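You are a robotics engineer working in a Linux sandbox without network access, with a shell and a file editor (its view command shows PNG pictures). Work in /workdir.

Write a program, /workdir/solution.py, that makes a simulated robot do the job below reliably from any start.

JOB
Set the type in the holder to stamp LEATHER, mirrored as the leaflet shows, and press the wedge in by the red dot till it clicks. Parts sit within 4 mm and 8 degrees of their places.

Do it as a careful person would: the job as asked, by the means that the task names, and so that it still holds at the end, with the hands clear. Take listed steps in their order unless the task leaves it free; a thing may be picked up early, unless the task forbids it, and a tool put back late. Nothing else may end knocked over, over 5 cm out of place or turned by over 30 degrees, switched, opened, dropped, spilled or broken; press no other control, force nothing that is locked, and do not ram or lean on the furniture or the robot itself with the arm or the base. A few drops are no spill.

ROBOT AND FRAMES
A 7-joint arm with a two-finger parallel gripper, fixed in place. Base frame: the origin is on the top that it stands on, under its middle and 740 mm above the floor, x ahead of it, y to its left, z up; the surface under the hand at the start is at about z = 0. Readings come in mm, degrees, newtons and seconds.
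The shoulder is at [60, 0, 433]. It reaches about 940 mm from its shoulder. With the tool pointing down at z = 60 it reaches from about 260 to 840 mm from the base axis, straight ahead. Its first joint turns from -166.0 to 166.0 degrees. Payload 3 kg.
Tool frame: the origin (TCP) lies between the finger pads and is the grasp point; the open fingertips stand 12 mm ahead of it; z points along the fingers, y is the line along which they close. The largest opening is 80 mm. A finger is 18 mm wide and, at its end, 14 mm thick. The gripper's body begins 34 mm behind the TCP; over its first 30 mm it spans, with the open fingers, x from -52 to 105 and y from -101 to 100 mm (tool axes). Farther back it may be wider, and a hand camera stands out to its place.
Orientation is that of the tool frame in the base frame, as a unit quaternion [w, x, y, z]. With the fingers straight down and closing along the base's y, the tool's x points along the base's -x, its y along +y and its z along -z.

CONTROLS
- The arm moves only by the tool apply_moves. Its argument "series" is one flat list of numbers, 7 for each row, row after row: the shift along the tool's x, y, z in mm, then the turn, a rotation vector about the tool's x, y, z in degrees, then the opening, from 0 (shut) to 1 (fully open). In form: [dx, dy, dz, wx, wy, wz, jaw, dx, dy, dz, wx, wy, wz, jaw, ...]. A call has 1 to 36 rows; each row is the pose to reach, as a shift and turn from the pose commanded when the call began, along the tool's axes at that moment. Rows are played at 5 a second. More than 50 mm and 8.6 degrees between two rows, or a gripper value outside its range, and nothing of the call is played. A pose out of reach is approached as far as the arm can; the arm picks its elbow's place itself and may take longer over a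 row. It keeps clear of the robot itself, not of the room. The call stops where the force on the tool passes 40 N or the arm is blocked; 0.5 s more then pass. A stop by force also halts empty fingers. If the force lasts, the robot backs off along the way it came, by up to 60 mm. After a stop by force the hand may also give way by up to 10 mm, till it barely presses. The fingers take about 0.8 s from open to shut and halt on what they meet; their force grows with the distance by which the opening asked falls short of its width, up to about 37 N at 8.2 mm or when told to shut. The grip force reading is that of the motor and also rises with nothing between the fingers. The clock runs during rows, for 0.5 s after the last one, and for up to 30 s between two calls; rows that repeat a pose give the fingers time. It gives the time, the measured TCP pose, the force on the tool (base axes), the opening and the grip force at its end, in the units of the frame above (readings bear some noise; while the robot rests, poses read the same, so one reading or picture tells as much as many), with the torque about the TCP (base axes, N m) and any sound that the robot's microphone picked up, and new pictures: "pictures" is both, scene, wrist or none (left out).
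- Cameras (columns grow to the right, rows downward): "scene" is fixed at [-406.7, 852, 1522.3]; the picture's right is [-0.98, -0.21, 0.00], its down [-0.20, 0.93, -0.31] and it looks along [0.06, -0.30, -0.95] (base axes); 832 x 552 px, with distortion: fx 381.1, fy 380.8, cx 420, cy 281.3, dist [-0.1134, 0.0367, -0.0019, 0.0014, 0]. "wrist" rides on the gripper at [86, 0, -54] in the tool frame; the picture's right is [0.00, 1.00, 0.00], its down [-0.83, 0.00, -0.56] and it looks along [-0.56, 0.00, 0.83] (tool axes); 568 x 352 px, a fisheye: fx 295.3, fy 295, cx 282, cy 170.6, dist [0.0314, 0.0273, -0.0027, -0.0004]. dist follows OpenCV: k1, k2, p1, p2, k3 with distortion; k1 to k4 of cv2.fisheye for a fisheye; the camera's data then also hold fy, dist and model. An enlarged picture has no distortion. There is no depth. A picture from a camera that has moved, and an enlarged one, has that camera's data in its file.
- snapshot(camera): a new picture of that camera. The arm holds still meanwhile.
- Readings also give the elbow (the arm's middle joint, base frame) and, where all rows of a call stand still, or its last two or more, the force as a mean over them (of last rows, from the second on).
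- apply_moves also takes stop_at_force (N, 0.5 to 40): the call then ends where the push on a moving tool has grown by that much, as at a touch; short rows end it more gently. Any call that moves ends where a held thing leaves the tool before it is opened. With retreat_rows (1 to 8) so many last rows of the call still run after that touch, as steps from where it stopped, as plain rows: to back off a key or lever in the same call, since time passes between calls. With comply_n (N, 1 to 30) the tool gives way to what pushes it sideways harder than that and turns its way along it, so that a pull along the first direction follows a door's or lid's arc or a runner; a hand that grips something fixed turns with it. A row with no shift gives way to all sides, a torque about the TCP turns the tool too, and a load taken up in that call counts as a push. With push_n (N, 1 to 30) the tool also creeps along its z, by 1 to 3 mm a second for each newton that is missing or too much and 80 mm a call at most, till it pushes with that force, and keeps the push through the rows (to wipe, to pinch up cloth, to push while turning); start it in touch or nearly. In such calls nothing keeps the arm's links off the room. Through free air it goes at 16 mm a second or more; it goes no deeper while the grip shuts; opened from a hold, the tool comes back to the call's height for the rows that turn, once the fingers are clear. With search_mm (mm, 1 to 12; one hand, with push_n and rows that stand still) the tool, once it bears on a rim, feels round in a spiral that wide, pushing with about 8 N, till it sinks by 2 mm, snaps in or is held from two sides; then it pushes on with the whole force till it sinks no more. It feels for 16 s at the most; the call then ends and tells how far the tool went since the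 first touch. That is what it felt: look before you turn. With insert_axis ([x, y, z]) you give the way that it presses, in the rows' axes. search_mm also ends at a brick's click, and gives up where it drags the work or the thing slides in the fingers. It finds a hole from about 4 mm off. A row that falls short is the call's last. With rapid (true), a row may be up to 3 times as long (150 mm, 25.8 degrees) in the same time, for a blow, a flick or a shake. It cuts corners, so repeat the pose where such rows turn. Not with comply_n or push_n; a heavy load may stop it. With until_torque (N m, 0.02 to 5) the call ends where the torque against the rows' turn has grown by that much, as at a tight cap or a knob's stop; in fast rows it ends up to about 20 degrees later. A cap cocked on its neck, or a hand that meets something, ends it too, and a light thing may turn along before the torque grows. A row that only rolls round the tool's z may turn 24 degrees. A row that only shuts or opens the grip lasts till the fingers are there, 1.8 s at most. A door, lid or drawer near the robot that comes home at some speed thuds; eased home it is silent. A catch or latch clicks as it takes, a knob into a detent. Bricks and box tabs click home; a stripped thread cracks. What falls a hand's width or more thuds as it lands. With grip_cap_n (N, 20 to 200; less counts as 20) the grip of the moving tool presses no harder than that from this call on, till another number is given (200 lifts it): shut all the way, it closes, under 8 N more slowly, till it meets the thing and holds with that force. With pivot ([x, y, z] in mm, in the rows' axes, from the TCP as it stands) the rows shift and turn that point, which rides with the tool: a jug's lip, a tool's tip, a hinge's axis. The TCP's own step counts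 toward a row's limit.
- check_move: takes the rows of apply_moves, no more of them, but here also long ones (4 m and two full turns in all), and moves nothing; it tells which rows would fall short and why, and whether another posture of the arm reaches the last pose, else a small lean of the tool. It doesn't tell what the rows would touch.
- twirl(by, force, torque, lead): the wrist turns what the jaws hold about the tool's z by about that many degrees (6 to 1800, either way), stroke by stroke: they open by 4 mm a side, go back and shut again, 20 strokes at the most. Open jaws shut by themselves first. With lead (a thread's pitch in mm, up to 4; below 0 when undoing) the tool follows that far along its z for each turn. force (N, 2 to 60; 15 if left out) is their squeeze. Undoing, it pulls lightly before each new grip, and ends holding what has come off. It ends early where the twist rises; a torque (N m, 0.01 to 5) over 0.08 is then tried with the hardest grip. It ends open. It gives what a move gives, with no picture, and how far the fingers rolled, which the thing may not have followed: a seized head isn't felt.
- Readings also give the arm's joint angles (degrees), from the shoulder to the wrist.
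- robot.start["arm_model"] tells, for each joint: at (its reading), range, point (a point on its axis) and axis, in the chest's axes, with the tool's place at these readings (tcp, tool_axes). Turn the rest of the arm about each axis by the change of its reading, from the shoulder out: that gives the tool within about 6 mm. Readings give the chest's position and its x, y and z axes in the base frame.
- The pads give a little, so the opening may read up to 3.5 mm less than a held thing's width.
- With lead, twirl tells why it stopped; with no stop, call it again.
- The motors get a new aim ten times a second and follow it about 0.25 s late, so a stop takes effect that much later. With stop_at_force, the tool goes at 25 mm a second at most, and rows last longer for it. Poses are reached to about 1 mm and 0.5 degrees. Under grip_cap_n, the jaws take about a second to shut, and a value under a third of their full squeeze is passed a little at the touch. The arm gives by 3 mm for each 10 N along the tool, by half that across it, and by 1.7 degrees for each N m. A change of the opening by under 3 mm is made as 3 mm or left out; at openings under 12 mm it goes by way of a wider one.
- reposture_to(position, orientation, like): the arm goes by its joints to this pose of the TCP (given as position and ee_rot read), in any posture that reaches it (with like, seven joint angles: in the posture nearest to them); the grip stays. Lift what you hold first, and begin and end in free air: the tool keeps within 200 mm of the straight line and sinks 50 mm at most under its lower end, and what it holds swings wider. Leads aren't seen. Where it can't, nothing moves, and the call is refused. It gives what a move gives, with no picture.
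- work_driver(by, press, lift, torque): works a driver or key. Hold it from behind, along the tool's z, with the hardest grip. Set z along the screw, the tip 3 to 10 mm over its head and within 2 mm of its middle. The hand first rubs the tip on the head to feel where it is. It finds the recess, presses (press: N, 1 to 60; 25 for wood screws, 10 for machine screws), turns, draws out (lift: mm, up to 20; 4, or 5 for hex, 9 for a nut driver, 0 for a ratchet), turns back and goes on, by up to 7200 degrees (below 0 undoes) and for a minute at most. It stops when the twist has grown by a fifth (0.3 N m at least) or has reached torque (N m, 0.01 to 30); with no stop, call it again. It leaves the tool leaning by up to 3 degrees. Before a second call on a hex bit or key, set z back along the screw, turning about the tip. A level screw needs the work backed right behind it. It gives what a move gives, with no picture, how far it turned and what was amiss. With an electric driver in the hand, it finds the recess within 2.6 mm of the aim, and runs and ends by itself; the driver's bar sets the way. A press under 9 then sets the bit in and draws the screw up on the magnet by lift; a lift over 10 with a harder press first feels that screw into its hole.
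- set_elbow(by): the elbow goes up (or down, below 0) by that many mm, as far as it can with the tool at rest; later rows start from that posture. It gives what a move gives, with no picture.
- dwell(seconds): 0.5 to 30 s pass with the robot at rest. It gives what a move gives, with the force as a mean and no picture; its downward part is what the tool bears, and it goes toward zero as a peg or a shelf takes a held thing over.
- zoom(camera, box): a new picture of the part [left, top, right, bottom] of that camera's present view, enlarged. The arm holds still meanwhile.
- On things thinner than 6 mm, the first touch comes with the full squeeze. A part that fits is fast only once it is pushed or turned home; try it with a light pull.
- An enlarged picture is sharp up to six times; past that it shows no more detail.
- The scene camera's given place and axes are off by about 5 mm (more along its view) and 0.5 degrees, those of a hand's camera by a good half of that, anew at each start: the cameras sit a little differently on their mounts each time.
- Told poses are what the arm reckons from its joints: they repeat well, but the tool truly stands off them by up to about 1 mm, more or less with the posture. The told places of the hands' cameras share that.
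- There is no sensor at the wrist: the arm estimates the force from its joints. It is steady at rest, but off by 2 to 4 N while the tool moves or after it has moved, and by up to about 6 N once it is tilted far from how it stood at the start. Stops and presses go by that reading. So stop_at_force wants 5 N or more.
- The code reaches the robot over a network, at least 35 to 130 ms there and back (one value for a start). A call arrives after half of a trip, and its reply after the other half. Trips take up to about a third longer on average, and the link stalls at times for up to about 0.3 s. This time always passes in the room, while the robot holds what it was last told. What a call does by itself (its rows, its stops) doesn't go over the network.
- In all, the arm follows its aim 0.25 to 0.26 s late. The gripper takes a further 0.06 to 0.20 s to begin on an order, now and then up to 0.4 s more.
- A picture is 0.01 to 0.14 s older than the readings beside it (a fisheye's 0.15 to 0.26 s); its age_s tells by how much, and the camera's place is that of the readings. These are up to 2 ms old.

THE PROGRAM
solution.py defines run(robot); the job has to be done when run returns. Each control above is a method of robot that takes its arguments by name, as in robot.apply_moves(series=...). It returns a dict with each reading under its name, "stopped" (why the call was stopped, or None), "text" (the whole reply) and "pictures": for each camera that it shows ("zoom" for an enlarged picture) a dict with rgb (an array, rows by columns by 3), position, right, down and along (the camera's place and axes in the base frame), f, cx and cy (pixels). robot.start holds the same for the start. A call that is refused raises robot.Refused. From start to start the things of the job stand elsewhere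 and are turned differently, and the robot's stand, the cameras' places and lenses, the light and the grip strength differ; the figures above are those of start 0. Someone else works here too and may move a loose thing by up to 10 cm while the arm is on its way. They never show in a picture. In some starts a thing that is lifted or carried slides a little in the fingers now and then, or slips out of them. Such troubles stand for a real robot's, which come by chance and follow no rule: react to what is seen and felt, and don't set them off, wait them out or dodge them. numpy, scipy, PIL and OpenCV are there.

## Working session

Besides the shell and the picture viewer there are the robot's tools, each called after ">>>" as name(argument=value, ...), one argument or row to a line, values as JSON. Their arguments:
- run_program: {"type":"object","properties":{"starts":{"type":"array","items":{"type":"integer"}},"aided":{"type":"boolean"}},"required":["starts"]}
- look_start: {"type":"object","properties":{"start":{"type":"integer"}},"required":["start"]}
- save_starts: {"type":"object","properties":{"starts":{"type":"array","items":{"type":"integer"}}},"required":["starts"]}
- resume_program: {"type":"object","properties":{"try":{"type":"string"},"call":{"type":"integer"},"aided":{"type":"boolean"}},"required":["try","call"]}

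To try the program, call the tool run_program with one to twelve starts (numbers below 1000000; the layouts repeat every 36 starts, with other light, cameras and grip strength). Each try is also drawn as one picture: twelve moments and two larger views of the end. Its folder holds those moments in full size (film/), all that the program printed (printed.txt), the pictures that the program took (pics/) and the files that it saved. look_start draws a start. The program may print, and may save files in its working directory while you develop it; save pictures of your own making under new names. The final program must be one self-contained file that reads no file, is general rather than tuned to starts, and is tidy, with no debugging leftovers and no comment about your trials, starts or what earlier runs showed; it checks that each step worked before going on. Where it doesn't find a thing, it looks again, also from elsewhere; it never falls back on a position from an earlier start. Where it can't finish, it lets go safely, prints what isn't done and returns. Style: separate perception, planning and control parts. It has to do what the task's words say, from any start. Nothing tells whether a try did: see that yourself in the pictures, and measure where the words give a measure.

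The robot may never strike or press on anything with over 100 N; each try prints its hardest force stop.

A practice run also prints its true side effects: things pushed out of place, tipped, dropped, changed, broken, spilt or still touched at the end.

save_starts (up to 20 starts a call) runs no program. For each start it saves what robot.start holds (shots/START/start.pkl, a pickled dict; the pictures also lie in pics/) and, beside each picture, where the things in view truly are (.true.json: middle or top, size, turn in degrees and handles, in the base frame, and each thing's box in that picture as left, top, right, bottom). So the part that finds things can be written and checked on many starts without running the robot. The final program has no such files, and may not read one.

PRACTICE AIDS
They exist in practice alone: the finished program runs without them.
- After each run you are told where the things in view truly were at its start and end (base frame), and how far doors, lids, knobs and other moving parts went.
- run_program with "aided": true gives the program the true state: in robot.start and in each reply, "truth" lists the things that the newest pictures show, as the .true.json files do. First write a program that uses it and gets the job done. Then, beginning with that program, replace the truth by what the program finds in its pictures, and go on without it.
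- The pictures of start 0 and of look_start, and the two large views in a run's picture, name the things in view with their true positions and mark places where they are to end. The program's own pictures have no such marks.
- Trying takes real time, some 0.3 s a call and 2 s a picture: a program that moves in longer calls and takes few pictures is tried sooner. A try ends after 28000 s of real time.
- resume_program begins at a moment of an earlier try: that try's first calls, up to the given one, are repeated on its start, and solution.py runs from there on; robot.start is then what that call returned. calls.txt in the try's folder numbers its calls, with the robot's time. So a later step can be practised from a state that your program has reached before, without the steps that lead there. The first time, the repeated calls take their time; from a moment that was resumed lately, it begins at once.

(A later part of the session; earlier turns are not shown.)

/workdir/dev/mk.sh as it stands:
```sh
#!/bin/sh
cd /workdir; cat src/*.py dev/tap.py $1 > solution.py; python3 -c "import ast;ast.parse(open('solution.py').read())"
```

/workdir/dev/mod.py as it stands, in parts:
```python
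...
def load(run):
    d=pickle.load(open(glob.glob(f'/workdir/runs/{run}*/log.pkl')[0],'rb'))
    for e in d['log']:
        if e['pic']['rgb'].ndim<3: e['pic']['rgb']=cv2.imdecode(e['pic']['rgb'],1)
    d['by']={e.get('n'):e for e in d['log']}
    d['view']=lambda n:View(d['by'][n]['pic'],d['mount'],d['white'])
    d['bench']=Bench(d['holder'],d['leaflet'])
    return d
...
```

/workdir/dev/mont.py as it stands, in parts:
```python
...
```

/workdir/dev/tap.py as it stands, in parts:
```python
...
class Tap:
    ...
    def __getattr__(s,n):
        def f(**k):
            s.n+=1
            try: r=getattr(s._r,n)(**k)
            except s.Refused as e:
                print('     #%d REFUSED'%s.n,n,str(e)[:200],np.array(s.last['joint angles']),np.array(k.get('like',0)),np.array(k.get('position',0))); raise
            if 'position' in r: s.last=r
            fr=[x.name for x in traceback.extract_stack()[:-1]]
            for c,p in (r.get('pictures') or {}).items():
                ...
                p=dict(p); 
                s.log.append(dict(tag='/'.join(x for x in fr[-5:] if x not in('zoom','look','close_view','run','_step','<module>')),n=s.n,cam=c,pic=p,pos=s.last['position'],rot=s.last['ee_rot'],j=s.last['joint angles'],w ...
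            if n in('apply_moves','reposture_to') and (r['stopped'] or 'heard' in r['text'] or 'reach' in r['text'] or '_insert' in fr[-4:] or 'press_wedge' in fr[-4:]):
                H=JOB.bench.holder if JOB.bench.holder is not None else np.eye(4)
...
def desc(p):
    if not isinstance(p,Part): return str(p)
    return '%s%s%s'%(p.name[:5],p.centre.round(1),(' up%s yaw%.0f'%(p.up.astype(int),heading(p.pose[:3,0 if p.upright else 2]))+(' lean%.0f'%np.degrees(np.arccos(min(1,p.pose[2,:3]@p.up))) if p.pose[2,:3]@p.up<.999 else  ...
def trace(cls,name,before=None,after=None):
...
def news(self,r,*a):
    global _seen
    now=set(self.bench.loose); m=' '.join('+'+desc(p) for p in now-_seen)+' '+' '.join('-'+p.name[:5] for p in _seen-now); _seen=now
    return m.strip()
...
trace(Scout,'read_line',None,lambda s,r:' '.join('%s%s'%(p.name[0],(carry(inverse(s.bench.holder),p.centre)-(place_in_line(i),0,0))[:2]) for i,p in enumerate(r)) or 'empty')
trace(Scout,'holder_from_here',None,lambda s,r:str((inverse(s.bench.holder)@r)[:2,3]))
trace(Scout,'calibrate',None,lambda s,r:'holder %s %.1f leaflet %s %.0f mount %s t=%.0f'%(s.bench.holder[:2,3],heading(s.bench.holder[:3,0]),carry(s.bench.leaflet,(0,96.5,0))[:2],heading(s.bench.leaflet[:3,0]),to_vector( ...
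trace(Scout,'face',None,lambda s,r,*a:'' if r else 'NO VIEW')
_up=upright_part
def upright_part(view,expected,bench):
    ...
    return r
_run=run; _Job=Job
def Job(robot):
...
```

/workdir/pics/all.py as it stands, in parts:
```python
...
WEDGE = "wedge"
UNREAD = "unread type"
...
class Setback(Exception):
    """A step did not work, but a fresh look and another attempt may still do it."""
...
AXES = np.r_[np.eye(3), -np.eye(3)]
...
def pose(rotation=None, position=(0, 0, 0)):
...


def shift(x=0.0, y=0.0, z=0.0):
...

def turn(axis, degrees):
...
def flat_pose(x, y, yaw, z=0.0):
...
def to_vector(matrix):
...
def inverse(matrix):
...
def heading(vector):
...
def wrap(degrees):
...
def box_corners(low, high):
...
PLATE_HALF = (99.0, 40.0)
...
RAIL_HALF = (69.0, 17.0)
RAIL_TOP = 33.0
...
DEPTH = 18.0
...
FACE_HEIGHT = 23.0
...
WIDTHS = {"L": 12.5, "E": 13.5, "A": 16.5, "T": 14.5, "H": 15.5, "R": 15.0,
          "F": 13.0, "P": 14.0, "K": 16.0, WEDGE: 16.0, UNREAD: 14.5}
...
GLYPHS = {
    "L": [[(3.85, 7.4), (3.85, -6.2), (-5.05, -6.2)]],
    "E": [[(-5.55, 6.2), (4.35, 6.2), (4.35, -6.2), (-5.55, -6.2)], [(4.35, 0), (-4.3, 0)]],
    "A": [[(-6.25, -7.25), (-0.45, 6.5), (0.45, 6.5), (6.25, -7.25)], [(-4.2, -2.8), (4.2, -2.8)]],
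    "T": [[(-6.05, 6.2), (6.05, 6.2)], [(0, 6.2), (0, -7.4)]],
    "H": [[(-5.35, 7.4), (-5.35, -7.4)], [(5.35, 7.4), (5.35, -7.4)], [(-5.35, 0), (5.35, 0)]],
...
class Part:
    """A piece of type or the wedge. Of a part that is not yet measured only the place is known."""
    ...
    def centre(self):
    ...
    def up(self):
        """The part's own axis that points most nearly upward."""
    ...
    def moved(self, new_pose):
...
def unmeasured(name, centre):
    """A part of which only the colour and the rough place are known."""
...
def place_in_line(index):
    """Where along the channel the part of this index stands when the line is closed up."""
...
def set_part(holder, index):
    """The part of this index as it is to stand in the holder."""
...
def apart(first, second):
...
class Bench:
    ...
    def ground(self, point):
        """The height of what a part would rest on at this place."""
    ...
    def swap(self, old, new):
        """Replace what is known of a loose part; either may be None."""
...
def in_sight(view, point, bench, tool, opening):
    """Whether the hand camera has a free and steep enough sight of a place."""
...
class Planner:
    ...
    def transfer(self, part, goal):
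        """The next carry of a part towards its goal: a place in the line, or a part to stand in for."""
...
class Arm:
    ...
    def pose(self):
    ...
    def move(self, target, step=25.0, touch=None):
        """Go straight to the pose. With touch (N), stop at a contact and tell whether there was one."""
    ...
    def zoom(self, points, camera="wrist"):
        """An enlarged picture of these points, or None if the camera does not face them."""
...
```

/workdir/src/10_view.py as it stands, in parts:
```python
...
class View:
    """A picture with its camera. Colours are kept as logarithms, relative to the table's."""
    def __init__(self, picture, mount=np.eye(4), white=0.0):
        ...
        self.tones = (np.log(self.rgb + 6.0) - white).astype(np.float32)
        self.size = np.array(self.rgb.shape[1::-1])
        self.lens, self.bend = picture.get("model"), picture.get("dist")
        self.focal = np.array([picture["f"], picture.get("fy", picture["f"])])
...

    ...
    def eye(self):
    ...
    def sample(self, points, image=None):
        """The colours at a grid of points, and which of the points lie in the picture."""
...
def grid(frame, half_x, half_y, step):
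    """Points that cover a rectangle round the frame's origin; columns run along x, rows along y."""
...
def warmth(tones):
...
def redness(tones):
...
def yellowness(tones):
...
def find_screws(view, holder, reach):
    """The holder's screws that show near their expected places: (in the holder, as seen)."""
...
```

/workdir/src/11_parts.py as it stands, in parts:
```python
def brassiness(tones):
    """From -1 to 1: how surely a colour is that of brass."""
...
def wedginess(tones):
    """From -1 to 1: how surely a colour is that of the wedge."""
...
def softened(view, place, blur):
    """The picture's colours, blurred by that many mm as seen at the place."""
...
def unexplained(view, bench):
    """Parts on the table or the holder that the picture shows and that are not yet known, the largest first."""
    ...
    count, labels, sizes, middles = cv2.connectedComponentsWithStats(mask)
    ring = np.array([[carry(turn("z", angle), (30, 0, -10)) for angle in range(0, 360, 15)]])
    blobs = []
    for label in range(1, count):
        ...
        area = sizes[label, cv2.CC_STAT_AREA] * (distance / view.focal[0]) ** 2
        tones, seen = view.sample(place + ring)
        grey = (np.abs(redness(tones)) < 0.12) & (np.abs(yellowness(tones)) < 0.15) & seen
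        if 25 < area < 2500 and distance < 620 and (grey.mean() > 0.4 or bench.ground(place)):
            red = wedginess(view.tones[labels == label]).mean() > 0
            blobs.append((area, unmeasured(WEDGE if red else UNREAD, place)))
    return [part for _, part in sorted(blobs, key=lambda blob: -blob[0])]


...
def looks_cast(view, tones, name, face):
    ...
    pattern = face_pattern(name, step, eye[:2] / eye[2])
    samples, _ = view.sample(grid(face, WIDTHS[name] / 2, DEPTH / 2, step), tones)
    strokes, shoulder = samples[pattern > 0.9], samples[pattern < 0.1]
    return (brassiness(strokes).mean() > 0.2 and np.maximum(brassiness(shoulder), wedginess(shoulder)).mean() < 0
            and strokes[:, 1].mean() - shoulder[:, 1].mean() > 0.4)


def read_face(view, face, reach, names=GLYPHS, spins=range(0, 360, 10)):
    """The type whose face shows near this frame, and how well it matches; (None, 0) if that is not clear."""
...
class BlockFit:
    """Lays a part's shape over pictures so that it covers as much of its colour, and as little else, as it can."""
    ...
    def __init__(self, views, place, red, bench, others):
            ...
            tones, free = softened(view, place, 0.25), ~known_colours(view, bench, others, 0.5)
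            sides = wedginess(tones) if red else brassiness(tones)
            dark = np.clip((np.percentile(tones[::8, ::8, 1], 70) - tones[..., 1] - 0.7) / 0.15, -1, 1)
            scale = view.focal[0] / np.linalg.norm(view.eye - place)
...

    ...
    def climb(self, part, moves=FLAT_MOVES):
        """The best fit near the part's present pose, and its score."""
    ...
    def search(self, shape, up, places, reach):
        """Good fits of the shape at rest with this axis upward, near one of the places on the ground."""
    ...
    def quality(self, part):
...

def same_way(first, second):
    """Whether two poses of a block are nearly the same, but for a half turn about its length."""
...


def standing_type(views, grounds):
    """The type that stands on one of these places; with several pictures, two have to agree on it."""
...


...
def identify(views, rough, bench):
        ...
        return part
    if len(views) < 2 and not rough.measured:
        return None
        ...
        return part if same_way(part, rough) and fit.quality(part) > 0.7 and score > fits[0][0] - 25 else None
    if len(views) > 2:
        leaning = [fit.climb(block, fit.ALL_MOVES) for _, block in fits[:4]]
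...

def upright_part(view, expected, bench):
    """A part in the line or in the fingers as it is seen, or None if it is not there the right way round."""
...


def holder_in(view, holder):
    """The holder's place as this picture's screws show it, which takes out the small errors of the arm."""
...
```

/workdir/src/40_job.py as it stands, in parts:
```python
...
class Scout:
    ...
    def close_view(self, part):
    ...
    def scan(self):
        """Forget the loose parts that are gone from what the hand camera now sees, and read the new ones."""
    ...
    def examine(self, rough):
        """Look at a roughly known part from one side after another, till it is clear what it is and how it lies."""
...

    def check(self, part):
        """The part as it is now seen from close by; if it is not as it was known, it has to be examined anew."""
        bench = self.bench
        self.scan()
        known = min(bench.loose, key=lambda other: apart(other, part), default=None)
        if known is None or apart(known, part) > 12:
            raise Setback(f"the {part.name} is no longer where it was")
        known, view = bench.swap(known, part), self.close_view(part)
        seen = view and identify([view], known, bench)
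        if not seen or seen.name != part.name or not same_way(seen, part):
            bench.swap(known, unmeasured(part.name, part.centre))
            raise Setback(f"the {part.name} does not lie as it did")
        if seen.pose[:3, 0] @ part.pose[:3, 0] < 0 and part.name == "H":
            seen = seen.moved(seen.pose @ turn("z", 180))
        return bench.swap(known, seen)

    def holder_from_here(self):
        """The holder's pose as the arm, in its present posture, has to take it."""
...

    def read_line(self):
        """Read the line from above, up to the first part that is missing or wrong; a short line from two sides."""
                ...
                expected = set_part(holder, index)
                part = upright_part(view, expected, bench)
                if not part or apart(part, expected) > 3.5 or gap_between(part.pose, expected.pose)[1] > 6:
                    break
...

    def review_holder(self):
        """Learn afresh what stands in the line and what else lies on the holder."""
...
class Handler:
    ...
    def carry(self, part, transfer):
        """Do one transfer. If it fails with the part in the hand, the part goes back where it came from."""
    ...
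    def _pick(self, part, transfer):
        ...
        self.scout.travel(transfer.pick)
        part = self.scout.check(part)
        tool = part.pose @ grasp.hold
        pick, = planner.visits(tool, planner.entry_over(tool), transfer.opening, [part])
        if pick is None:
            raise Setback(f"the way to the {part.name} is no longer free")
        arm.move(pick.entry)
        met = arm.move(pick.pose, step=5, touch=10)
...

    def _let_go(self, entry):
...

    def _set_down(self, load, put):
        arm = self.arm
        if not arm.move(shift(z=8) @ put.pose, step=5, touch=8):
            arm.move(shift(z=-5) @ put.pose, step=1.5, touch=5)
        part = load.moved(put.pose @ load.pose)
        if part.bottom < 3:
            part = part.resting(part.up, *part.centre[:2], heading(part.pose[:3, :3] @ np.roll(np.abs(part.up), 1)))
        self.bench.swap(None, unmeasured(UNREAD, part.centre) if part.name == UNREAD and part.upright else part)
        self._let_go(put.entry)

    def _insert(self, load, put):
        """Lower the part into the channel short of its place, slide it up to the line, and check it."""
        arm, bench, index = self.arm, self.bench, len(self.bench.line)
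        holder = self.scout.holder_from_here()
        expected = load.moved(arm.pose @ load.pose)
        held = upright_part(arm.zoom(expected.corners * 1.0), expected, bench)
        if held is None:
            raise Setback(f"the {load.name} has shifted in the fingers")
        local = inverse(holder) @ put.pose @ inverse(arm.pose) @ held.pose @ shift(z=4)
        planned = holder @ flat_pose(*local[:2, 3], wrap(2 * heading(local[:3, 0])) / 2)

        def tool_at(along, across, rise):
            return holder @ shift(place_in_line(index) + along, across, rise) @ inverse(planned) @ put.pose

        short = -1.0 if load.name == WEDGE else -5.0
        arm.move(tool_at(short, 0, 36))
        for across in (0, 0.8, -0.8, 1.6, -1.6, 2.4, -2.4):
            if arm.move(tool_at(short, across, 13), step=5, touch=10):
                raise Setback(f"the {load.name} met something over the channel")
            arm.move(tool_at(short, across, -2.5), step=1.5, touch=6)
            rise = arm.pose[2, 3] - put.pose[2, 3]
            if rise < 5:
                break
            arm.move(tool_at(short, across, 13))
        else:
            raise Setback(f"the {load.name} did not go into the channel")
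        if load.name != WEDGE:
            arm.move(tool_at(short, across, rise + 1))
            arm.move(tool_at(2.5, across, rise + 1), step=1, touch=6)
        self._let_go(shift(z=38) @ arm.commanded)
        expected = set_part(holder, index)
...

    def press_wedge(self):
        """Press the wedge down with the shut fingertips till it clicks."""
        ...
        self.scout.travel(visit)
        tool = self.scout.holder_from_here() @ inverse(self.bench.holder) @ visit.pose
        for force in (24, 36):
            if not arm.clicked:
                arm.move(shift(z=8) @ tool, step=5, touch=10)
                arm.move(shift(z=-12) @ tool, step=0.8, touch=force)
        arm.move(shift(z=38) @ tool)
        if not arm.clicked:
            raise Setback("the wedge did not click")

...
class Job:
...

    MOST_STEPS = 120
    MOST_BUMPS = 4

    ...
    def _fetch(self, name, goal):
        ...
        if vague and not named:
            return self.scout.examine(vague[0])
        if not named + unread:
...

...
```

View /workdir/pics/m.png

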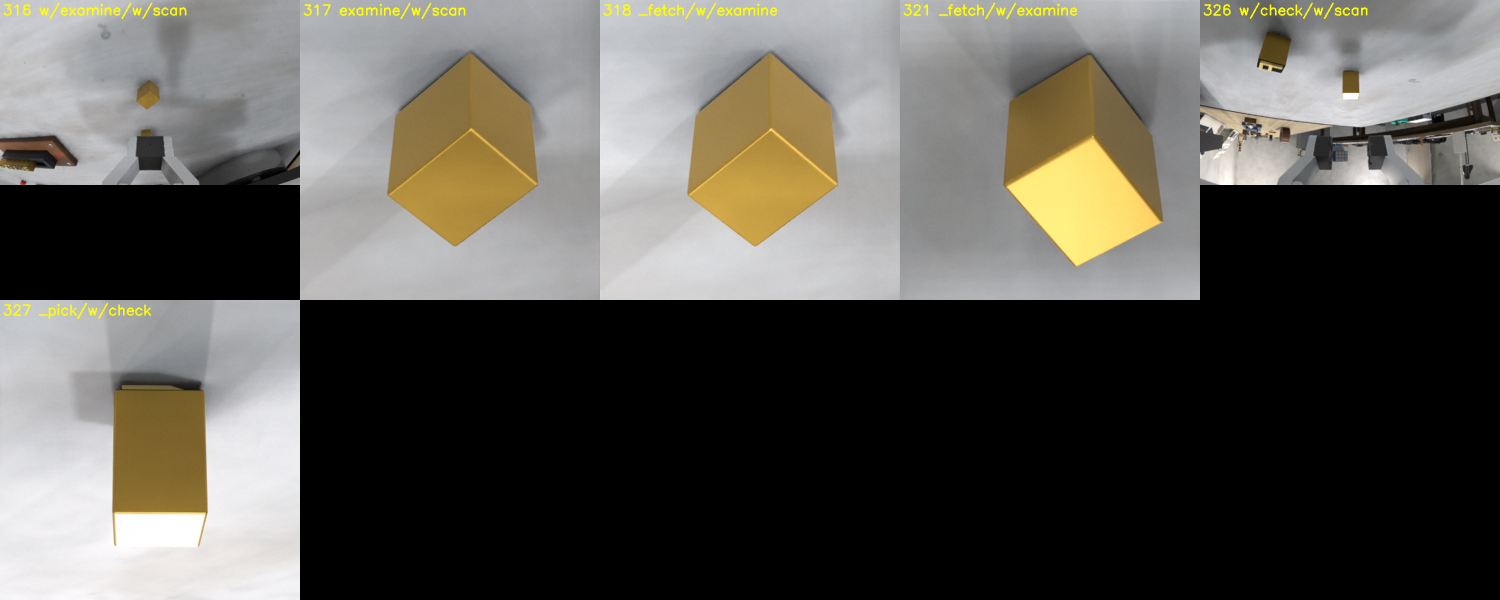

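```bash
cd /workdir && python3 - <<'E'
p='/workdir/src/10_view.py'; s=open(p).read()
s=s.replace('''        self.size = np.array(self.rgb.shape[1::-1])
''','''        self.glare = (self.rgb[..., :2] > 244).all(-1)
        self.size = np.array(self.rgb.shape[1::-1])
''')
open(p,'w').write(s)

p='/workdir/src/11_parts.py'; s=open(p).read()
s=s.replace('''    ring = np.array([[carry(turn("z", angle), (30, 0, -10)) for angle in range(0, 360, 15)]])
''','''    ring = np.array([carry(turn("z", angle), [(30, 0, -10), (42, 0, -10), (54, 0, -10)]) for angle in range(0, 360, 15)])
''')
s=s.replace('''        tones, seen = view.sample(place + ring)
        grey = (np.abs(redness(tones)) < 0.12) & (np.abs(yellowness(tones)) < 0.15) & seen
        if 25 < area < 2500 and distance < 620 and (grey.mean() > 0.4 or bench.ground(place)):
''','''        tones, seen = view.sample(place + ring)
        foreign = ((np.abs(redness(tones)) > 0.12) | (np.abs(yellowness(tones)) > 0.15)) & seen
        foreign &= (np.abs(carry(inverse(bench.holder), place + ring)[..., :2]) > np.add(PLATE_HALF, 15)).any(-1)
        if 25 < area < 2500 and distance < 620 and foreign.sum() < 0.28 * seen.sum():
''')
s=s.replace('''    samples, _ = view.sample(grid(face, WIDTHS[name] / 2, DEPTH / 2, step), tones)
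    strokes, shoulder = samples[pattern > 0.9], samples[pattern < 0.1]
    return (brassiness(strokes).mean() > 0.2 and np.maximum(brassiness(shoulder), wedginess(shoulder)).mean() < 0
            and strokes[:, 1].mean() - shoulder[:, 1].mean() > 0.4)
''','''    points = grid(face, WIDTHS[name] / 2, DEPTH / 2, step)
    samples, glare = view.sample(points, tones)[0], view.sample(points, np.uint8(view.glare))[0]
    brass, strokes, shoulder = brassiness(samples), pattern > 0.9, pattern < 0.1
    return (np.where(glare, 1, brass)[strokes].mean() > 0.2 and np.maximum(brass, wedginess(samples))[shoulder].mean() < 0
            and samples[strokes, 1].mean() - samples[shoulder, 1].mean() > 0.4)
''')
s=s.replace('''            sides = wedginess(tones) if red else brassiness(tones)
''','''            sides = np.maximum(wedginess(tones) if red else brassiness(tones), view.glare - np.float32(1))
''')
a=s.index('def same_way'); b=s.index('def standing_type')
s=s[:a]+'''def same_way(first, second, play=5.0):
    """Whether two poses of a block are nearly the same, but for a half turn about its length."""
    agreement = np.diag(first.pose[:3, :3].T @ second.pose[:3, :3])
    return abs(agreement[0]) > 0.96 and agreement[2] > 0.96 and apart(first, second) < play


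'''+s[b:]
a=s.index('    if len(views) < 2 and not rough.measured'); b=s.index('    if len(views) > 2:')
s=s[:a]+'''    if len(views) < 2:
        return None
    fit = BlockFit(views, place, red, bench, others)
    shapes = [Part(WEDGE, np.eye(4), WIDTHS[WEDGE])] if red else [Part(UNREAD, np.eye(4), width) for width in (13, 16)]
    fits = [each for shape in shapes for up in AXES[[0, 1, 2, 5][:3 + red]] for each in fit.search(shape, up, grounds, 6)]
    fits.sort(key=lambda each: -each[0])
'''+s[b:]
a=s.index('def upright_part'); 
s=s[:a]+'''def as_block(view, expected, bench, others=()):
    """The part as its outline places it, or None if no such outline shows about where it is expected."""
    fit = BlockFit([view], expected.centre, expected.name == WEDGE, bench, others)
    _, part = fit.climb(expected)
    return part if same_way(part, expected, 8) and fit.quality(part) > 0.5 else None


def as_read(view, expected, bench):
    """An upright part as it is seen, or None if it does not stand the right way round where it is expected."""
    if expected.name == WEDGE:
        return as_block(view, expected, bench)
    part, _ = read_face(view, expected.pose @ shift(z=FACE_HEIGHT), 7, spins=(0,))
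    return part if part and part.name == expected.name else None


def holder_by_screws(view, holder):
    """The holder's place as this picture's screws show it, which takes out the small errors of the arm."""
    misses = [seen - carry(holder, screw) for screw, seen in find_screws(view, holder, 5)]
    return shift(*np.median(misses, axis=0)) @ holder if misses else holder


def channel_offset(view, stretch):
    """How far to the side the picture shows a stretch of the rails, given by a frame on top of them; or None."""
    step = 0.1
    tones, seen = view.sample(grid(stretch, 12, RAIL_HALF[1] + 5, step), softened(view, stretch[:3, 3], 0.15))
    profile, count = np.median(warmth(tones), axis=1), round(10 / step)
    edges = []
    for side in (profile[:count], profile[::-1][:count]):
        plate, rail = np.median(side[:count // 5]), np.median(side[-count // 5:])
        edges += [np.clip((side - rail) / (plate - rail), 0, 1).sum() * step] if plate - rail > 0.15 else []
    if len(edges) < 2 or seen.mean() < 0.9 or abs(sum(edges) - 10) > 2.5:
        return None
    return (edges[0] - edges[1]) / 2


'''
open(p,'w').write(s)

p='/workdir/src/40_job.py'; s=open(p).read()
a=s.index('    def check(self'); b=s.index('    def read_line')
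s=s[:a]+'''    def check(self, part):
        """The part as it is now seen from close by; if it is not as it was known, it has to be examined anew."""
        bench = self.bench
        self.scan()
        known = min(bench.loose, key=lambda other: apart(other, part), default=None)
        if known is None or apart(known, part) > 12:
            raise Setback(f"the {part.name} is no longer where it was")
        view, others = self.close_view(part), [other for other in bench.loose + bench.line if other is not known]
        seen = view and part.upright and part.name != WEDGE and as_read(view, part, bench)
        if not seen and known is part and view and as_block(view, part, bench, others):
            seen = part
        if not seen or not same_way(seen, part):
            bench.swap(known, unmeasured(part.name, known.centre))
            raise Setback(f"the {part.name} does not lie as it did")
        return bench.swap(known, seen)

'''+s[b:]
s=s.replace("holder_in(view","holder_by_screws(view").replace("part = upright_part(view, expected, bench)\n                if not part or","part = as_read(view, expected, bench)\n                if not part or")
a=s.index('    def _set_down'); b=s.index('    def press_wedge')
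s=s[:a]+'''    def _set_down(self, load, put):
        arm = self.arm
        if not arm.move(shift(z=8) @ put.pose, step=5, touch=8):
            arm.move(shift(z=-5) @ put.pose, step=1.5, touch=5)
        part = load.moved(put.pose @ load.pose)
        self.bench.swap(None, part if part.upright and part.name in GLYPHS else unmeasured(part.name, part.centre))
        self._let_go(put.entry)

    def _sight_insertion(self, load):
        """The holder and the held part as one picture shows them, so that the camera's errors cancel out."""
        arm, bench = self.arm, self.bench
        expected = load.moved(arm.pose @ load.pose)
        along = carry(inverse(bench.holder) @ arm.pose, (10, 0, 0))[0]
        stretch = bench.holder @ shift(np.clip(along, -52, 52), 0, RAIL_TOP)
        view = arm.zoom(np.r_[expected.corners, carry(stretch, box_corners((-16, -25, 0), (16, 25, 0)))])
        held = as_read(view, expected, bench) or as_block(view, expected, bench)
        if held is None:
            raise Setback(f"the {load.name} has shifted in the fingers")
        offset = channel_offset(view, stretch)
        if offset is None:
            offset = (held.centre - expected.centre) @ bench.holder[:3, 1]
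        return bench.holder @ shift(y=offset), held

    def _insert(self, load, put):
        """Lower the part into the channel short of its place, slide it up to the line, and check it."""
        arm, bench, index = self.arm, self.bench, len(self.bench.line)
        holder, held = self._sight_insertion(load)
        local = inverse(holder) @ put.pose @ inverse(arm.pose) @ held.pose @ shift(z=4)
        planned = holder @ flat_pose(*local[:2, 3], wrap(2 * heading(local[:3, 0])) / 2)

        def tool_at(along, across, rise):
            return holder @ shift(place_in_line(index) + along, across, rise) @ inverse(planned) @ put.pose

        short = -1.0 if load.name == WEDGE else -5.0
        arm.move(tool_at(short, 0, 36))
        for across in (0, 0.8, -0.8, 1.6, -1.6, 2.4, -2.4):
            if arm.move(tool_at(short, across, 13), step=5, touch=10):
                raise Setback(f"the {load.name} met something over the channel")
            arm.move(tool_at(short, across, -3), step=1.5, touch=8)
            rise = arm.pose[2, 3] - put.pose[2, 3]
            if rise < 4.5:
                break
            arm.move(tool_at(short, across, 13))
        else:
            raise Setback(f"the {load.name} did not go into the channel")
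        if load.name != WEDGE:
            arm.move(tool_at(short, across, rise + 1))
            arm.move(tool_at(3.5, across, rise + 1), step=1, touch=6)
            arm.move(tool_at(carry(inverse(tool_at(0, 0, 0) @ inverse(put.pose) @ holder), arm.pose[:3, 3])[0]
                             - carry(inverse(holder), put.pose[:3, 3])[0] - 0.5, across, rise + 1))
        self._let_go(shift(z=38) @ arm.commanded)
        expected = set_part(holder, index)
        view = self.scout.close_view(expected)
        part = view and as_read(view, expected, bench)
        if part and apart(part, expected) < 3:
            bench.line.append(set_part(bench.holder, index))
        else:
            self.scout.review_holder()

'''+s[b:]
s=s.replace('''            arm.move(tool_at(carry(inverse(tool_at(0, 0, 0) @ inverse(put.pose) @ holder), arm.pose[:3, 3])[0]
                             - carry(inverse(holder), put.pose[:3, 3])[0] - 0.5, across, rise + 1))
''','')
s=s.replace('''        tool = self.scout.holder_from_here() @ inverse(self.bench.holder) @ visit.pose
        for force in (24, 36):
            if not arm.clicked:
                arm.move(shift(z=8) @ tool, step=5, touch=10)
                arm.move(shift(z=-12) @ tool, step=0.8, touch=force)
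        arm.move(shift(z=38) @ tool)
''','''        for force in (24, 36):
            if not arm.clicked:
                arm.move(shift(z=8) @ visit.pose, step=5, touch=10)
                arm.move(shift(z=-14) @ visit.pose, step=0.8, touch=force)
        arm.move(visit.entry)
''')
s=s.replace('''        part = self.scout.check(part)
        tool''','''        try:
            part = self.scout.check(part)
        except Setback:
            planner.failed.append(transfer.pick.pose)
            raise
        tool''')
s=s.replace('''            return self.scout.examine(vague[0])''','''            return self.scout.examine(min(vague, key=lambda part: np.linalg.norm(part.centre - self.arm.pose[:3, 3])))''')
s=s.replace("MOST_STEPS = 120","MOST_STEPS = 90")
open(p,'w').write(s)

p='/workdir/dev/tap.py'; s=open(p).read()
s=s.replace("trace(Scout,'holder_from_here',None,lambda s,r:str((inverse(s.bench.holder)@r)[:2,3]))\n","")
a=s.index('_up=upright_part'); b=s.index('_run=run')
s=s[:a]+'''_ar=as_read; _co=channel_offset
def as_read(view,expected,bench):
    r=_ar(view,expected,bench)
    if 'insert' in sys._getframe(1).f_code.co_name: print('    seen',expected.name,None if r is None else to_vector(inverse(expected.pose)@r.pose)[[0,1,5]])
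    return r
def channel_offset(*a):
    r=_co(*a); print('    channel',r and round(r,2)); return r
'''+s[b:]
s=s.replace("'_insert' in fr[-4:] or","('_insert' in fr[-4:] and 'stop_at_force' in k) or")
s=s.replace("    now=set(self.bench.loose); m=' '.join('+'+desc(p) for p in now-_seen)","    now=set(self.bench.loose); m=' '.join('+'+desc(p).replace(' up[0 0 1]','') for p in now-_seen)")
s=s.replace("p.centre.round(1),","p.centre.round().astype(int),")
open(p,'w').write(s)
E
cat > dev/t8.py <<'E'
from mod import *
import re
def truth_of(txt): return [np.array(eval(m)) for m in re.findall(r'\[[-\d., ]+\]',txt)]
d=load('020'); b=d['bench']
T=np.array([(138,-195),(307,-127),(617,-225),(339,-301),(641,-118),(577,-196),(166,-274),(667,-19),(175,-225),(605,-155),(675,-225),(156,-300)])
for e in d['log']:
    if e['cam']=='wrist' and e['n']<330 and 'scan' in e['tag']:
        v=d['view'](e['n']); tool=pose(Rotation.from_quat(np.roll(e['rot'],-1)).as_matrix(),e['pos'])
        P=[p for p in unexplained(v,b) if in_sight(v,p.centre,b,tool,e['w'])]
        bad=[p.centre[:2].round() for p in P if np.linalg.norm(T-p.centre[:2],axis=1).min()>15 and not b.ground(p.centre)]
        print(e['n'],len(P),bad)
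for r in ('016_start1','016_start7','016_start13'):
    d=load(r); b=d['bench']
    for e in d['log']:
        if e['tag'] in('survey','nearraw'):
            v=View(e['pic'],d['mount'],d['white']); tool=pose(Rotation.from_quat(np.roll(e['rot'],-1)).as_matrix(),e['pos'])
            T=np.array([t['centre'] for t in e['truth'] if 'leaf' not in t['name']])
            P=[p for p in unexplained(v,b) if in_sight(v,p.centre,b,tool,e['w'])]
            bad=[p.centre[:2].round() for p in P if np.linalg.norm(T-p.centre,axis=1).min()>12]
            miss=[t[:2] for t in T if in_sight(v,t,b,tool,e['w']) and min([np.linalg.norm(t-p.centre) for p in P]+[99])>12]
            print(r,e['tag'],len(P),'bad',bad,'miss',miss)
E
python3 dev/t8.py
```

```text
29 5 []
44 4 []
49 6 []
57 2 []
79 2 []
101 2 []
126 1 []
151 3 []
174 1 []
198 0 []
228 0 []
233 0 []
238 0 []
262 0 []
266 0 []
269 2 []
278 2 []
287 4 []
298 0 []
312 0 []
316 1 []
326 0 []
016_start1 survey 5 bad [] miss [array([ 565., -407.])]
016_start1 survey 5 bad [array([ 473., -577.])] miss [array([ 489., -589.]), array([ 460., -566.])]
016_start1 survey 6 bad [array([ 473., -578.]), array([ 150., -739.])] miss [array([ 489., -589.]), array([ 460., -566.])]
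016_start1 nearraw 4 bad [] miss []
016_start1 nearraw 3 bad [] miss []
016_start1 nearraw 3 bad [] miss []
016_start7 survey 5 bad [] miss []
016_start7 survey 6 bad [array([ 669., -355.])] miss []
016_start7 survey 6 bad [] miss []
016_start7 nearraw 3 bad [] miss []
016_start7 nearraw 2 bad [] miss []
016_start7 nearraw 0 bad [] miss []
016_start7 nearraw 2 bad [] miss []
016_start7 nearraw 3 bad [] miss []
016_start13 survey 5 bad [] miss [array([ 565., -407.])]
016_start13 survey 5 bad [array([ 473., -577.])] miss [array([ 489., -589.]), array([ 460., -566.])]
016_start13 survey 6 bad [array([ 473., -578.]), array([ 150., -739.])] miss [array([ 489., -589.]), array([ 460., -566.])]
016_start13 nearraw 4 bad [] miss []
016_start13 nearraw 3 bad [] miss []
016_start13 nearraw 3 bad [] miss []
```

```bash
cd /workdir && sed -i "s#glob.glob(f'/workdir/runs/{run}\*/log.pkl')\[0\]#sorted(glob.glob(f'/workdir/runs/{run}*/log.pkl'),key=len)[0]#" dev/mod.py && dev/mk.sh
```

```text
(no output)
```

>>> run_program(
  starts=[2,0],
)

```text
start 2: the program ran to its end; ended at 595 s after 394 calls; force stops 0; side effects: none; picture: runs/021_start2/film.png
truly, at the start (base frame, mm): letter l type middle [138.0, -195.0, 12.0], turned 138.0 degrees; letter e type middle [307.0, -127.0, 12.0], turned -8.0 degrees; letter a type middle [617.0, -225.0, 12.0], turned -92.0 degrees; letter t type middle [339.0, -301.0, 12.0], turned 50.0 degrees; letter h type middle [641.0, -118.0, 12.0], turned 122.0 degrees; letter e type middle [577.0, -196.0, 12.0], turned 29.0 degrees; letter r type middle [166.0, -274.0, 12.0], turned 143.0 degrees; locking wedge middle [667.0, -19.0, 8.0], turned -145.0 degrees; letter f type middle [175.0, -225.0, 12.0], turned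 -3.0 degrees; letter p type middle [605.0, -155.0, 12.0], turned 5.0 degrees; stamp leaflet middle [391.0, 71.0, 133.0], turned 3.0 degrees; letter k type middle [675.0, -225.0, 12.0], turned -6.0 degrees
truly, at the end (base frame, mm): letter l type middle [478.0, -205.0, 36.0], turned 0.0 degrees; letter e type middle [465.0, -205.0, 36.0], turned 0.0 degrees; letter a type middle [450.0, -205.0, 36.0], turned 0.0 degrees; letter t type middle [435.0, -205.0, 36.0], turned 0.0 degrees; letter h type middle [420.0, -205.0, 36.0], turned 180.0 degrees; letter e type middle [405.0, -205.0, 36.0], turned 0.0 degrees; letter r type middle [390.0, -205.0, 36.0], turned 0.0 degrees; locking wedge middle [374.0, -205.0, 35.0], turned 0.0 degrees; letter p type middle [605.0, -155.0, 12.0], turned 5.0 degrees; stamp leaflet middle [391.0, 71.0, 133.0], turned 3.0 degrees; letter f type middle [175.0, -225.0, 12.0], turned -3.0 degrees; letter k type middle [675.0, -225.0, 12.0], turned -6.0 degrees
]
#296 t=429 examine wedge[544 -99   8]?
    scan -> +wedge[544 -99   8]?
    examine -> +wedge[ 543 -100    8] up[1 0 0] yaw-29 -wedge
#306 t=446 carry wedge[ 543 -100    8] up[1 0 0] yaw-29 table tilt -35->55 cost 6.0 to [ 254.9 -294.7   20. ]
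    check -> wedge[ 543 -100    8] up[1 0 0] yaw-29 moved [0. 0. 0.]
     #317 t=469 travel [109.5  50.4 100.3] F [-1.5 -2.6  1.4] w 0.0 the held thing left the tool; the commanded  []
Trying again: the part slipped out of the fingers.
#317 t=469 look_over [ 533.6 -153.8  100.3]
    scan -> +wedge[ 591 -187   10]?
    read_line -> L[0.3 0. ] E[0.3 0. ] A[0.2 0.3] T[0.2 0.2] H[0.  0.3] E[0.  0.7] R[-1.2  0.7]
#324 t=478 examine wedge[ 591 -187   10]?
    examine -> +wedge[ 593 -187    8] up[1 0 0] yaw-54 -wedge
#340 t=514 carry wedge[ 593 -187    8] up[1 0 0] yaw-54 table tilt -35->55 cost 5.7 to [ 254.9 -294.7   20. ]
    check -> wedge[ 593 -187    8] up[1 0 0] yaw-54 moved [0. 0. 0.]
     #354 t=544 _set_down [-169.3  -90.3   19.4] F [-1.  -2.5  1.1] w 17.2 stopped in row 9: the force on the tool chan []
#356 t=546 examine wedge[ 244 -295   10]?
    scan -> +wedge[ 244 -295   10]?
    examine -> +wedge[ 245 -295   10] yaw1 -wedge
#364 t=555 carry wedge[ 245 -295   10] up[0 0 1] yaw1 LINE tilt -0->-0 cost 1.3 to [ 373.2 -204.5   46.5]
    check -> wedge[ 245 -295   10] up[0 0 1] yaw1 moved [0. 0. 0.]
    seen wedge [ 1.3  0.6 -3.6]
    channel 0.31
     #378 t=572 _insert [-53.5  -0.5  59.4] F [-0.2 -1.3  1.5] w 17.2  []
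     #379 t=574 _insert [-53.7  -0.3  53.5] F [0.  0.2 0.2] w 17.2 stopped in row 6: the force on the tool chan []
     #381 t=576 _insert [-53.7   0.7  59.9] F [-1.2 -0.2 -0.4] w 17.2  []
     #382 t=579 _insert [-52.3  -0.2  48.6] F [ 2.3 -2.6  1.8] w 17.2 stopped in row 11: the force on the tool cha []
    seen wedge [ 0.6  0.2 -5. ]
#386 t=582 press_wedge 
     #387 t=584 press_wedge [-53.6   0.5  85.9] F [-0.9  0.1 -0.9] w 0.0  []
     #388 t=585 travel [-53.6  -0.4  95.2] F [-0.6  0.3  0.7] w 0.0  []
     #389 t=587 press_wedge [-53.7  -0.2  65.3] F [0.3 0.7 0.9] w 0.0  []
     #390 t=590 press_wedge [-53.4  -0.   57.3] F [-0.5  0.4  3.7] w 0.0 stopped in row 15: the force on the tool cha ['heard: snap']
     #391 t=591 press_wedge [-53.6   0.2  95.3] F [-1.  -0.2  1.4] w 0.0  []
    read_line -> L[0.3 0. ] E[0.3 0. ] A[0.2 0.2] T[0.2 0.2] H[0.  0.3] E[0.  0.7] R[-1.   0.5] w[-2.7  0.6]
Done: the line is set for LEATHER, mirrored, and the wedge has clicked.
calls 394 pics 100 t 594.7 cpu 49

start 0: the program ran to its end; ended at 1612 s after 1058 calls; force stops 0; side effects: ty f7 was pushed out of place; picture: runs/021_start0/film.png
truly, at the start (base frame, mm): letter l type middle [279.0, 298.0, 12.0], turned 44.0 degrees; letter e type middle [190.0, 269.0, 12.0], turned -145.0 degrees; letter a type middle [296.0, -210.0, 12.0], turned -144.0 degrees; letter t type middle [236.0, 170.0, 12.0], turned -124.0 degrees; letter h type middle [225.0, -362.0, 12.0], turned -167.0 degrees; letter e type middle [364.0, -142.0, 12.0], turned 171.0 degrees; letter r type middle [130.0, 343.0, 12.0], turned 13.0 degrees; locking wedge middle [246.0, -265.0, 8.0], turned 30.0 degrees; letter p type middle [295.0, -155.0, 12.0], turned -85.0 degrees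; stamp leaflet middle [481.0, 102.0, 133.0], turned -95.0 degrees; letter k type middle [225.0, -225.0, 12.0], turned -96.0 degrees
truly, at the end (base frame, mm): letter l type middle [298.0, 295.0, 12.0], turned -79.0 degrees; letter e type middle [190.0, 269.0, 12.0], turned -145.0 degrees; letter t type middle [236.0, 170.0, 12.0], turned -124.0 degrees; letter e type middle [364.0, -142.0, 12.0], turned 171.0 degrees; letter r type middle [130.0, 343.0, 12.0], turned 13.0 degrees; letter f type middle [187.0, 326.0, 12.0], turned 0.0 degrees; stamp leaflet middle [481.0, 102.0, 133.0], turned -95.0 degrees
L[296 294  12] up[0 0 1] yaw-80 LINE tilt -0->-0 cost 8.8 to [247.3 -25.1  49.5]
    check -> L[297 293  12] up[0 0 1] yaw-79 moved [ 1.2 -1.   0. ]
     #1005 REFUSED reposture_to it found no way there; nothing moved [ 86.    7.4 -26.5 167.4  28.5   6.5 110.7] [  5.3  26.4   7.3 160.7 119.5  -1.8 -17.1] [247.3 -25.1  87.5]
     #1008 t=1535 _set_down [-271.7   51.    22.9] F [-0.3  1.3  1.7] w 17.0 stopped in row 7: the force on the tool chan []
Trying again: the robot refused a move: it found no way there; nothing moved.
#1010 t=1538 carry L[297 293  12] up[0 0 1] yaw-79 LINE tilt -0->-0 cost 8.3 to [247.3 -25.1  49.5]
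    scan -> +L[297 293  12] yaw-79
    check -> L[297 294  12] up[0 0 1] yaw-79 moved [0.1 1.2 0. ]
     #1021 REFUSED reposture_to it found no way there; nothing moved [ 44.2   6.3   5.6 168.2  -5.9   5.9 -45.4] [ 30.9  38.  -47.5 170.  -71.7 -26.8 -33.8] [247.3 -25.1  87.5]
     #1024 t=1559 _set_down [-273.    51.1   22.6] F [-0.1  0.6  1.4] w 17.0 stopped in row 8: the force on the tool chan []
Trying again: the robot refused a move: it found no way there; nothing moved.
#1026 t=1562 carry L[297 294  12] up[0 0 1] yaw-79 LINE tilt -0->-0 cost 8.8 to [247.3 -25.1  49.5]
    scan -> +L[297 294  12] yaw-79
    check -> L[298 293  12] up[0 0 1] yaw-79 moved [ 0.3 -0.7  0. ]
     #1037 REFUSED reposture_to it found no way there; nothing moved [ 85.7   7.4 -26.5 167.3  28.3   7.  110.1] [  5.3  26.4   7.3 160.7 119.5  -1.8 -17.1] [247.3 -25.1  87.5]
     #1040 t=1584 _set_down [-272.2   51.8   22.6] F [-0.   0.6  2.6] w 17.0 stopped in row 8: the force on the tool chan []
Trying again: the robot refused a move: it found no way there; nothing moved.
#1042 t=1587 carry L[298 293  12] up[0 0 1] yaw-79 LINE tilt -0->-0 cost 8.3 to [247.3 -25.1  49.5]
    scan -> +L[298 293  12] yaw-79
    check -> L[298 295  12] up[0 0 1] yaw-79 moved [0.7 1.7 0. ]
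     #1053 REFUSED reposture_to it found no way there; nothing moved [ 45.5   6.1   4.6 168.4  -4.2   5.4 -46.6] [ 30.9  38.  -47.5 170.  -71.7 -26.8 -33.8] [247.3 -25.1  87.5]
     #1056 t=1609 _set_down [-273.2   52.3   22.6] F [-0.   2.2  1.5] w 17.0 stopped in row 8: the force on the tool chan []
Trying again: the robot refused a move: it found no way there; nothing moved.
Not finished: there were too many setbacks. Left to do: set the L, set the E, set the A, set the T, set the H, set the E, set the R, set the wedge, press the wedge home, put the spare F back.
calls 1058 pics 193 t 1611.9 cpu 67
```

```bash
cd /workdir; grep -v "_insert\|_let_go" runs/021_start0/printed.txt | head -60 | cut -c1-220; echo; grep -c REFUSED runs/021_start0/printed.txt; grep REFUSED runs/021_start0/printed.txt | cut -c60-250 | awk '{$1=$1};1' | sed 's/.*\] \[\(.*\)\] \[/\1 | /' | sort | uniq -c | sort -rn | head
```

```text
     #11 REFUSED reposture_to it found no way there; nothing moved [ 22.2  -9.5  -0.5 160.6  68.2  42.5  -4.1] [ 39.7  14.7  -3.5 166.2 132.4   1.2 -14. ] [242.4  51.2 125.6]
     #26 REFUSED reposture_to it found no way there; nothing moved [ -19.5   13.3   18.4  169.6  -27.4   14.2 -161.3] [ -20.3  -63.7   27.8  169.7   20.1   86.7 -202. ] [252.   25.9 374.9]
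     #27 REFUSED reposture_to it found no way there; nothing moved [ -19.5   13.3   18.4  169.6  -27.4   14.2 -161.3] [ -20.3  -63.7   27.8  169.7   20.1   86.7 -202. ] [252.   25.9 374.9]
     #28 REFUSED reposture_to it found no way there; nothing moved [ -19.5   13.3   18.4  169.6  -27.4   14.2 -161.3] [ -20.3  -63.7   27.8  169.7   20.1   86.7 -202. ] [252.   25.9 374.9]
    face -> NO VIEW
    calibrate -> holder [244.5  24.9] -90.2 leaflet [480.8  98.9] -96 mount [ 3.  -1.3 -3.3  0.  -0.2 -0.1] t=43
#31 t=43 look_over [215.7 315.    0. ]
    scan -> +L[279 298  12] yaw44 +R[129 344  12] yaw13 +unrea[  7 632  10]? +F[224 275  12] yaw-93 +T[235 170  12] yaw-124 +E[189 270  11] yaw-145
#40 t=47 look_over [214.5  25.    0. ]
     #41 REFUSED reposture_to it found no way there; nothing moved [ 62.  -21.2   1.9 162.8   0.7  53.6  -0.4] [ 59.8 -58.7 -60.9 169.9 -37.1  87.8  36. ] [234.6  28.3 289.3]
    scan -> +wedge[ 244 -265   10]? +P[ 295 -155   11] yaw-85 +A[ 296 -210   12] yaw-144 +K[ 224 -225   12] yaw-96
#47 t=54 look_over [ 213.3 -265.     0. ]
    scan -> +H[ 225 -362   12] yaw13 +E[ 365 -141   12] yaw171
#52 t=59 carry L[279 298  12] up[0 0 1] yaw44 LINE tilt -0->-0 cost 7.5 to [247.3 -25.1  49.5]
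    check -> L[280 298  12] up[0 0 1] yaw44 moved [1.8 0.3 0. ]
     #64 REFUSED reposture_to it found no way there; nothing moved [ 52.8  25.9   0.1 156.4  -3.1  -2.2  11.9] [-26.   23.   36.6 164.7 110.4 -13.  -10.5] [247.3 -25.2 117.5]
     #67 t=82 _set_down [-270.7   32.4   22.2] F [0.4 0.2 1. ] w 17.0 stopped in row 8: the force on the tool chan []
Trying again: the robot refused a move: it found no way there; nothing moved.
#69 t=85 carry L[280 298  12] up[0 0 1] yaw44 LINE tilt -0->-0 cost 9.0 to [247.3 -25.1  49.5]
    scan -> +L[280 298  12] yaw44
    check -> L[279 297  12] up[0 0 1] yaw44 moved [-1.1 -0.8  0. ]
     #79 REFUSED reposture_to it found no way there; nothing moved [  52.5   25.8   -0.5  156.6   -7.4   -2.6 -164.4] [ 30.9  38.  -47.5 170.  -71.7 -26.8 -33.8] [247.3 -25.1  87.5]
     #82 t=105 _set_down [-270.4   30.9   22.2] F [-0.9 -0.1  0.5] w 17.0 stopped in row 8: the force on the tool chan []
Trying again: the robot refused a move: it found no way there; nothing moved.
#84 t=108 carry F[224 275  12] up[0 0 1] yaw-93 table tilt 0->0 cost 1.2 to [320.4 234.6  16. ]
    scan -> +L[279 297  12] yaw44
    check -> F[225 275  12] up[0 0 1] yaw-93 moved [ 0.7 -0.2  0. ]
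     #93 t=120 _pick [-249.6  -21.2   81. ] F [0.1 0.1 0.3] w 0.0 stopped in row 5: the held thing left the to []
Trying again: the part slipped out of the fingers.
#93 t=120 look_over [224.4 274.6  81. ]
    scan -> +unrea[257 284  10]? -unrea
#97 t=125 examine unrea[257 284  10]?
    scan -> +unrea[257 284  10]? +L[337 291  11] yaw45 -unrea
    examine -> +F[260 288   6] up[1 0 0] yaw-26 -unrea
#106 t=134 carry L[279 297  12] up[0 0 1] yaw44 table tilt 0->0 cost 1.1 to [320.3 219.6  16. ]
Trying again: the L does not lie as it did.
#111 t=140 examine unrea[279 297  12]?
    scan -> -L
    examine -> +F[260 288   6] up[1 0 0] yaw-26 -F
#118 t=151 carry F[260 288   6] up[1 0 0] yaw-26 table tilt -35->55 cost 9.7 to [197.  321.1  20. ]
    check -> F[260 288   6] up[1 0 0] yaw-26 moved [0. 0. 0.]
     #127 REFUSED reposture_to it found no way there; nothing moved [   5.2   34.7   30.8  146.5   32.6   24.7 -151.7] [ -0.3  27.   35.6 152.1  39.9  47.6  18.6] [205.9 262.1 135.8]
     #131 t=171 _set_down [-259.1   22.5   18.5] F [-1.3  0.2  1.4] w 17.0 stopped in row 7: the force on the tool chan []
Trying again: the robot refused a move: it found no way there; nothing moved.
#134 t=175 examine unrea[260 288   6]?
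    scan -> +unrea[260 286  10]?
    examine -> +F[261 288   6] up[1 0 0] yaw-27 -unrea
#142 t=185 carry F[261 288   6] up[1 0 0] yaw-27 table tilt -35->55 cost 9.7 to [197.8 325.2  20. ]
    check -> F[261 288   6] up[1 0 0] yaw-27 moved [0. 0. 0.]
     #155 t=210 _set_down [-300.1  -48.    22.1] F [-2.1 -0.4  0.4] w 17.0 stopped in row 7: the force on the tool chan []
#157 t=213 carry L[337 291  11] up[0 0 1] yaw45 table tilt 0->0 cost 11.6 to [290.6 294.7  16. ]
    scan -> +F[186 325  12] yaw0
    check -> L[336 291  11] up[0 0 1] yaw45 moved [-1.3  0.1  0. ]
     #170 t=234 _set_down [-269.9   45.    15.9] F [-0.9 -0.4  0.3] w 11.9 stopped in row 7: the force on the tool chan []
#172 t=237 carry L[291 295  12] up[0 0 1] yaw60 LINE tilt -0->-0 cost 7.5 to [247.3 -25.1  49.5]
    scan -> +L[291 295  12] yaw60
    check -> L[292 295  12] up[0 0 1] yaw60 moved [1.2 0.5 0. ]
     #182 REFUSED reposture_to it found no way there; nothing moved [ 51.2  26.1   0.2 155.8  -1.2  -2.1  -7.5] [-26.   23.   36.6 164.7 110.4 -13.  -10.5] [247.3 -25.2 117.5]
     #185 t=256 _set_down [-268.    44.8   22.5] F [-0.7  0.8  0.8] w 17.0 stopped in row 8: the force on the tool chan []
Trying again: the robot refused a move: it found no way there; nothing moved.

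54
     24  30.9 38. -47.5 170. -71.7 -26.8 -33.8 | 247.3 -25.1 87.5]
     17  5.3 26.4 7.3 160.7 119.5 -1.8 -17.1 | 247.3 -25.1 87.5]
      6 -26. 23. 36.6 164.7 110.4 -13. -10.5 | 247.3 -25.2 117.5]
      3  -20.3 -63.7 27.8 169.7 20.1 86.7 -202.  | 252. 25.9 374.9]
      1  59.8 -58.7 -60.9 169.9 -37.1 87.8 36.  | 234.6 28.3 289.3]
      1  45.1 26.1 -0.5 153.1 143.8 34.5 -179.  | 283.9 256.7 77.3]
      1  39.7 14.7 -3.5 166.2 132.4 1.2 -14.  | 242.4 51.2 125.6]
      1  -0.3 27. 35.6 152.1 39.9 47.6 18.6 | 205.9 262.1 135.8]
```

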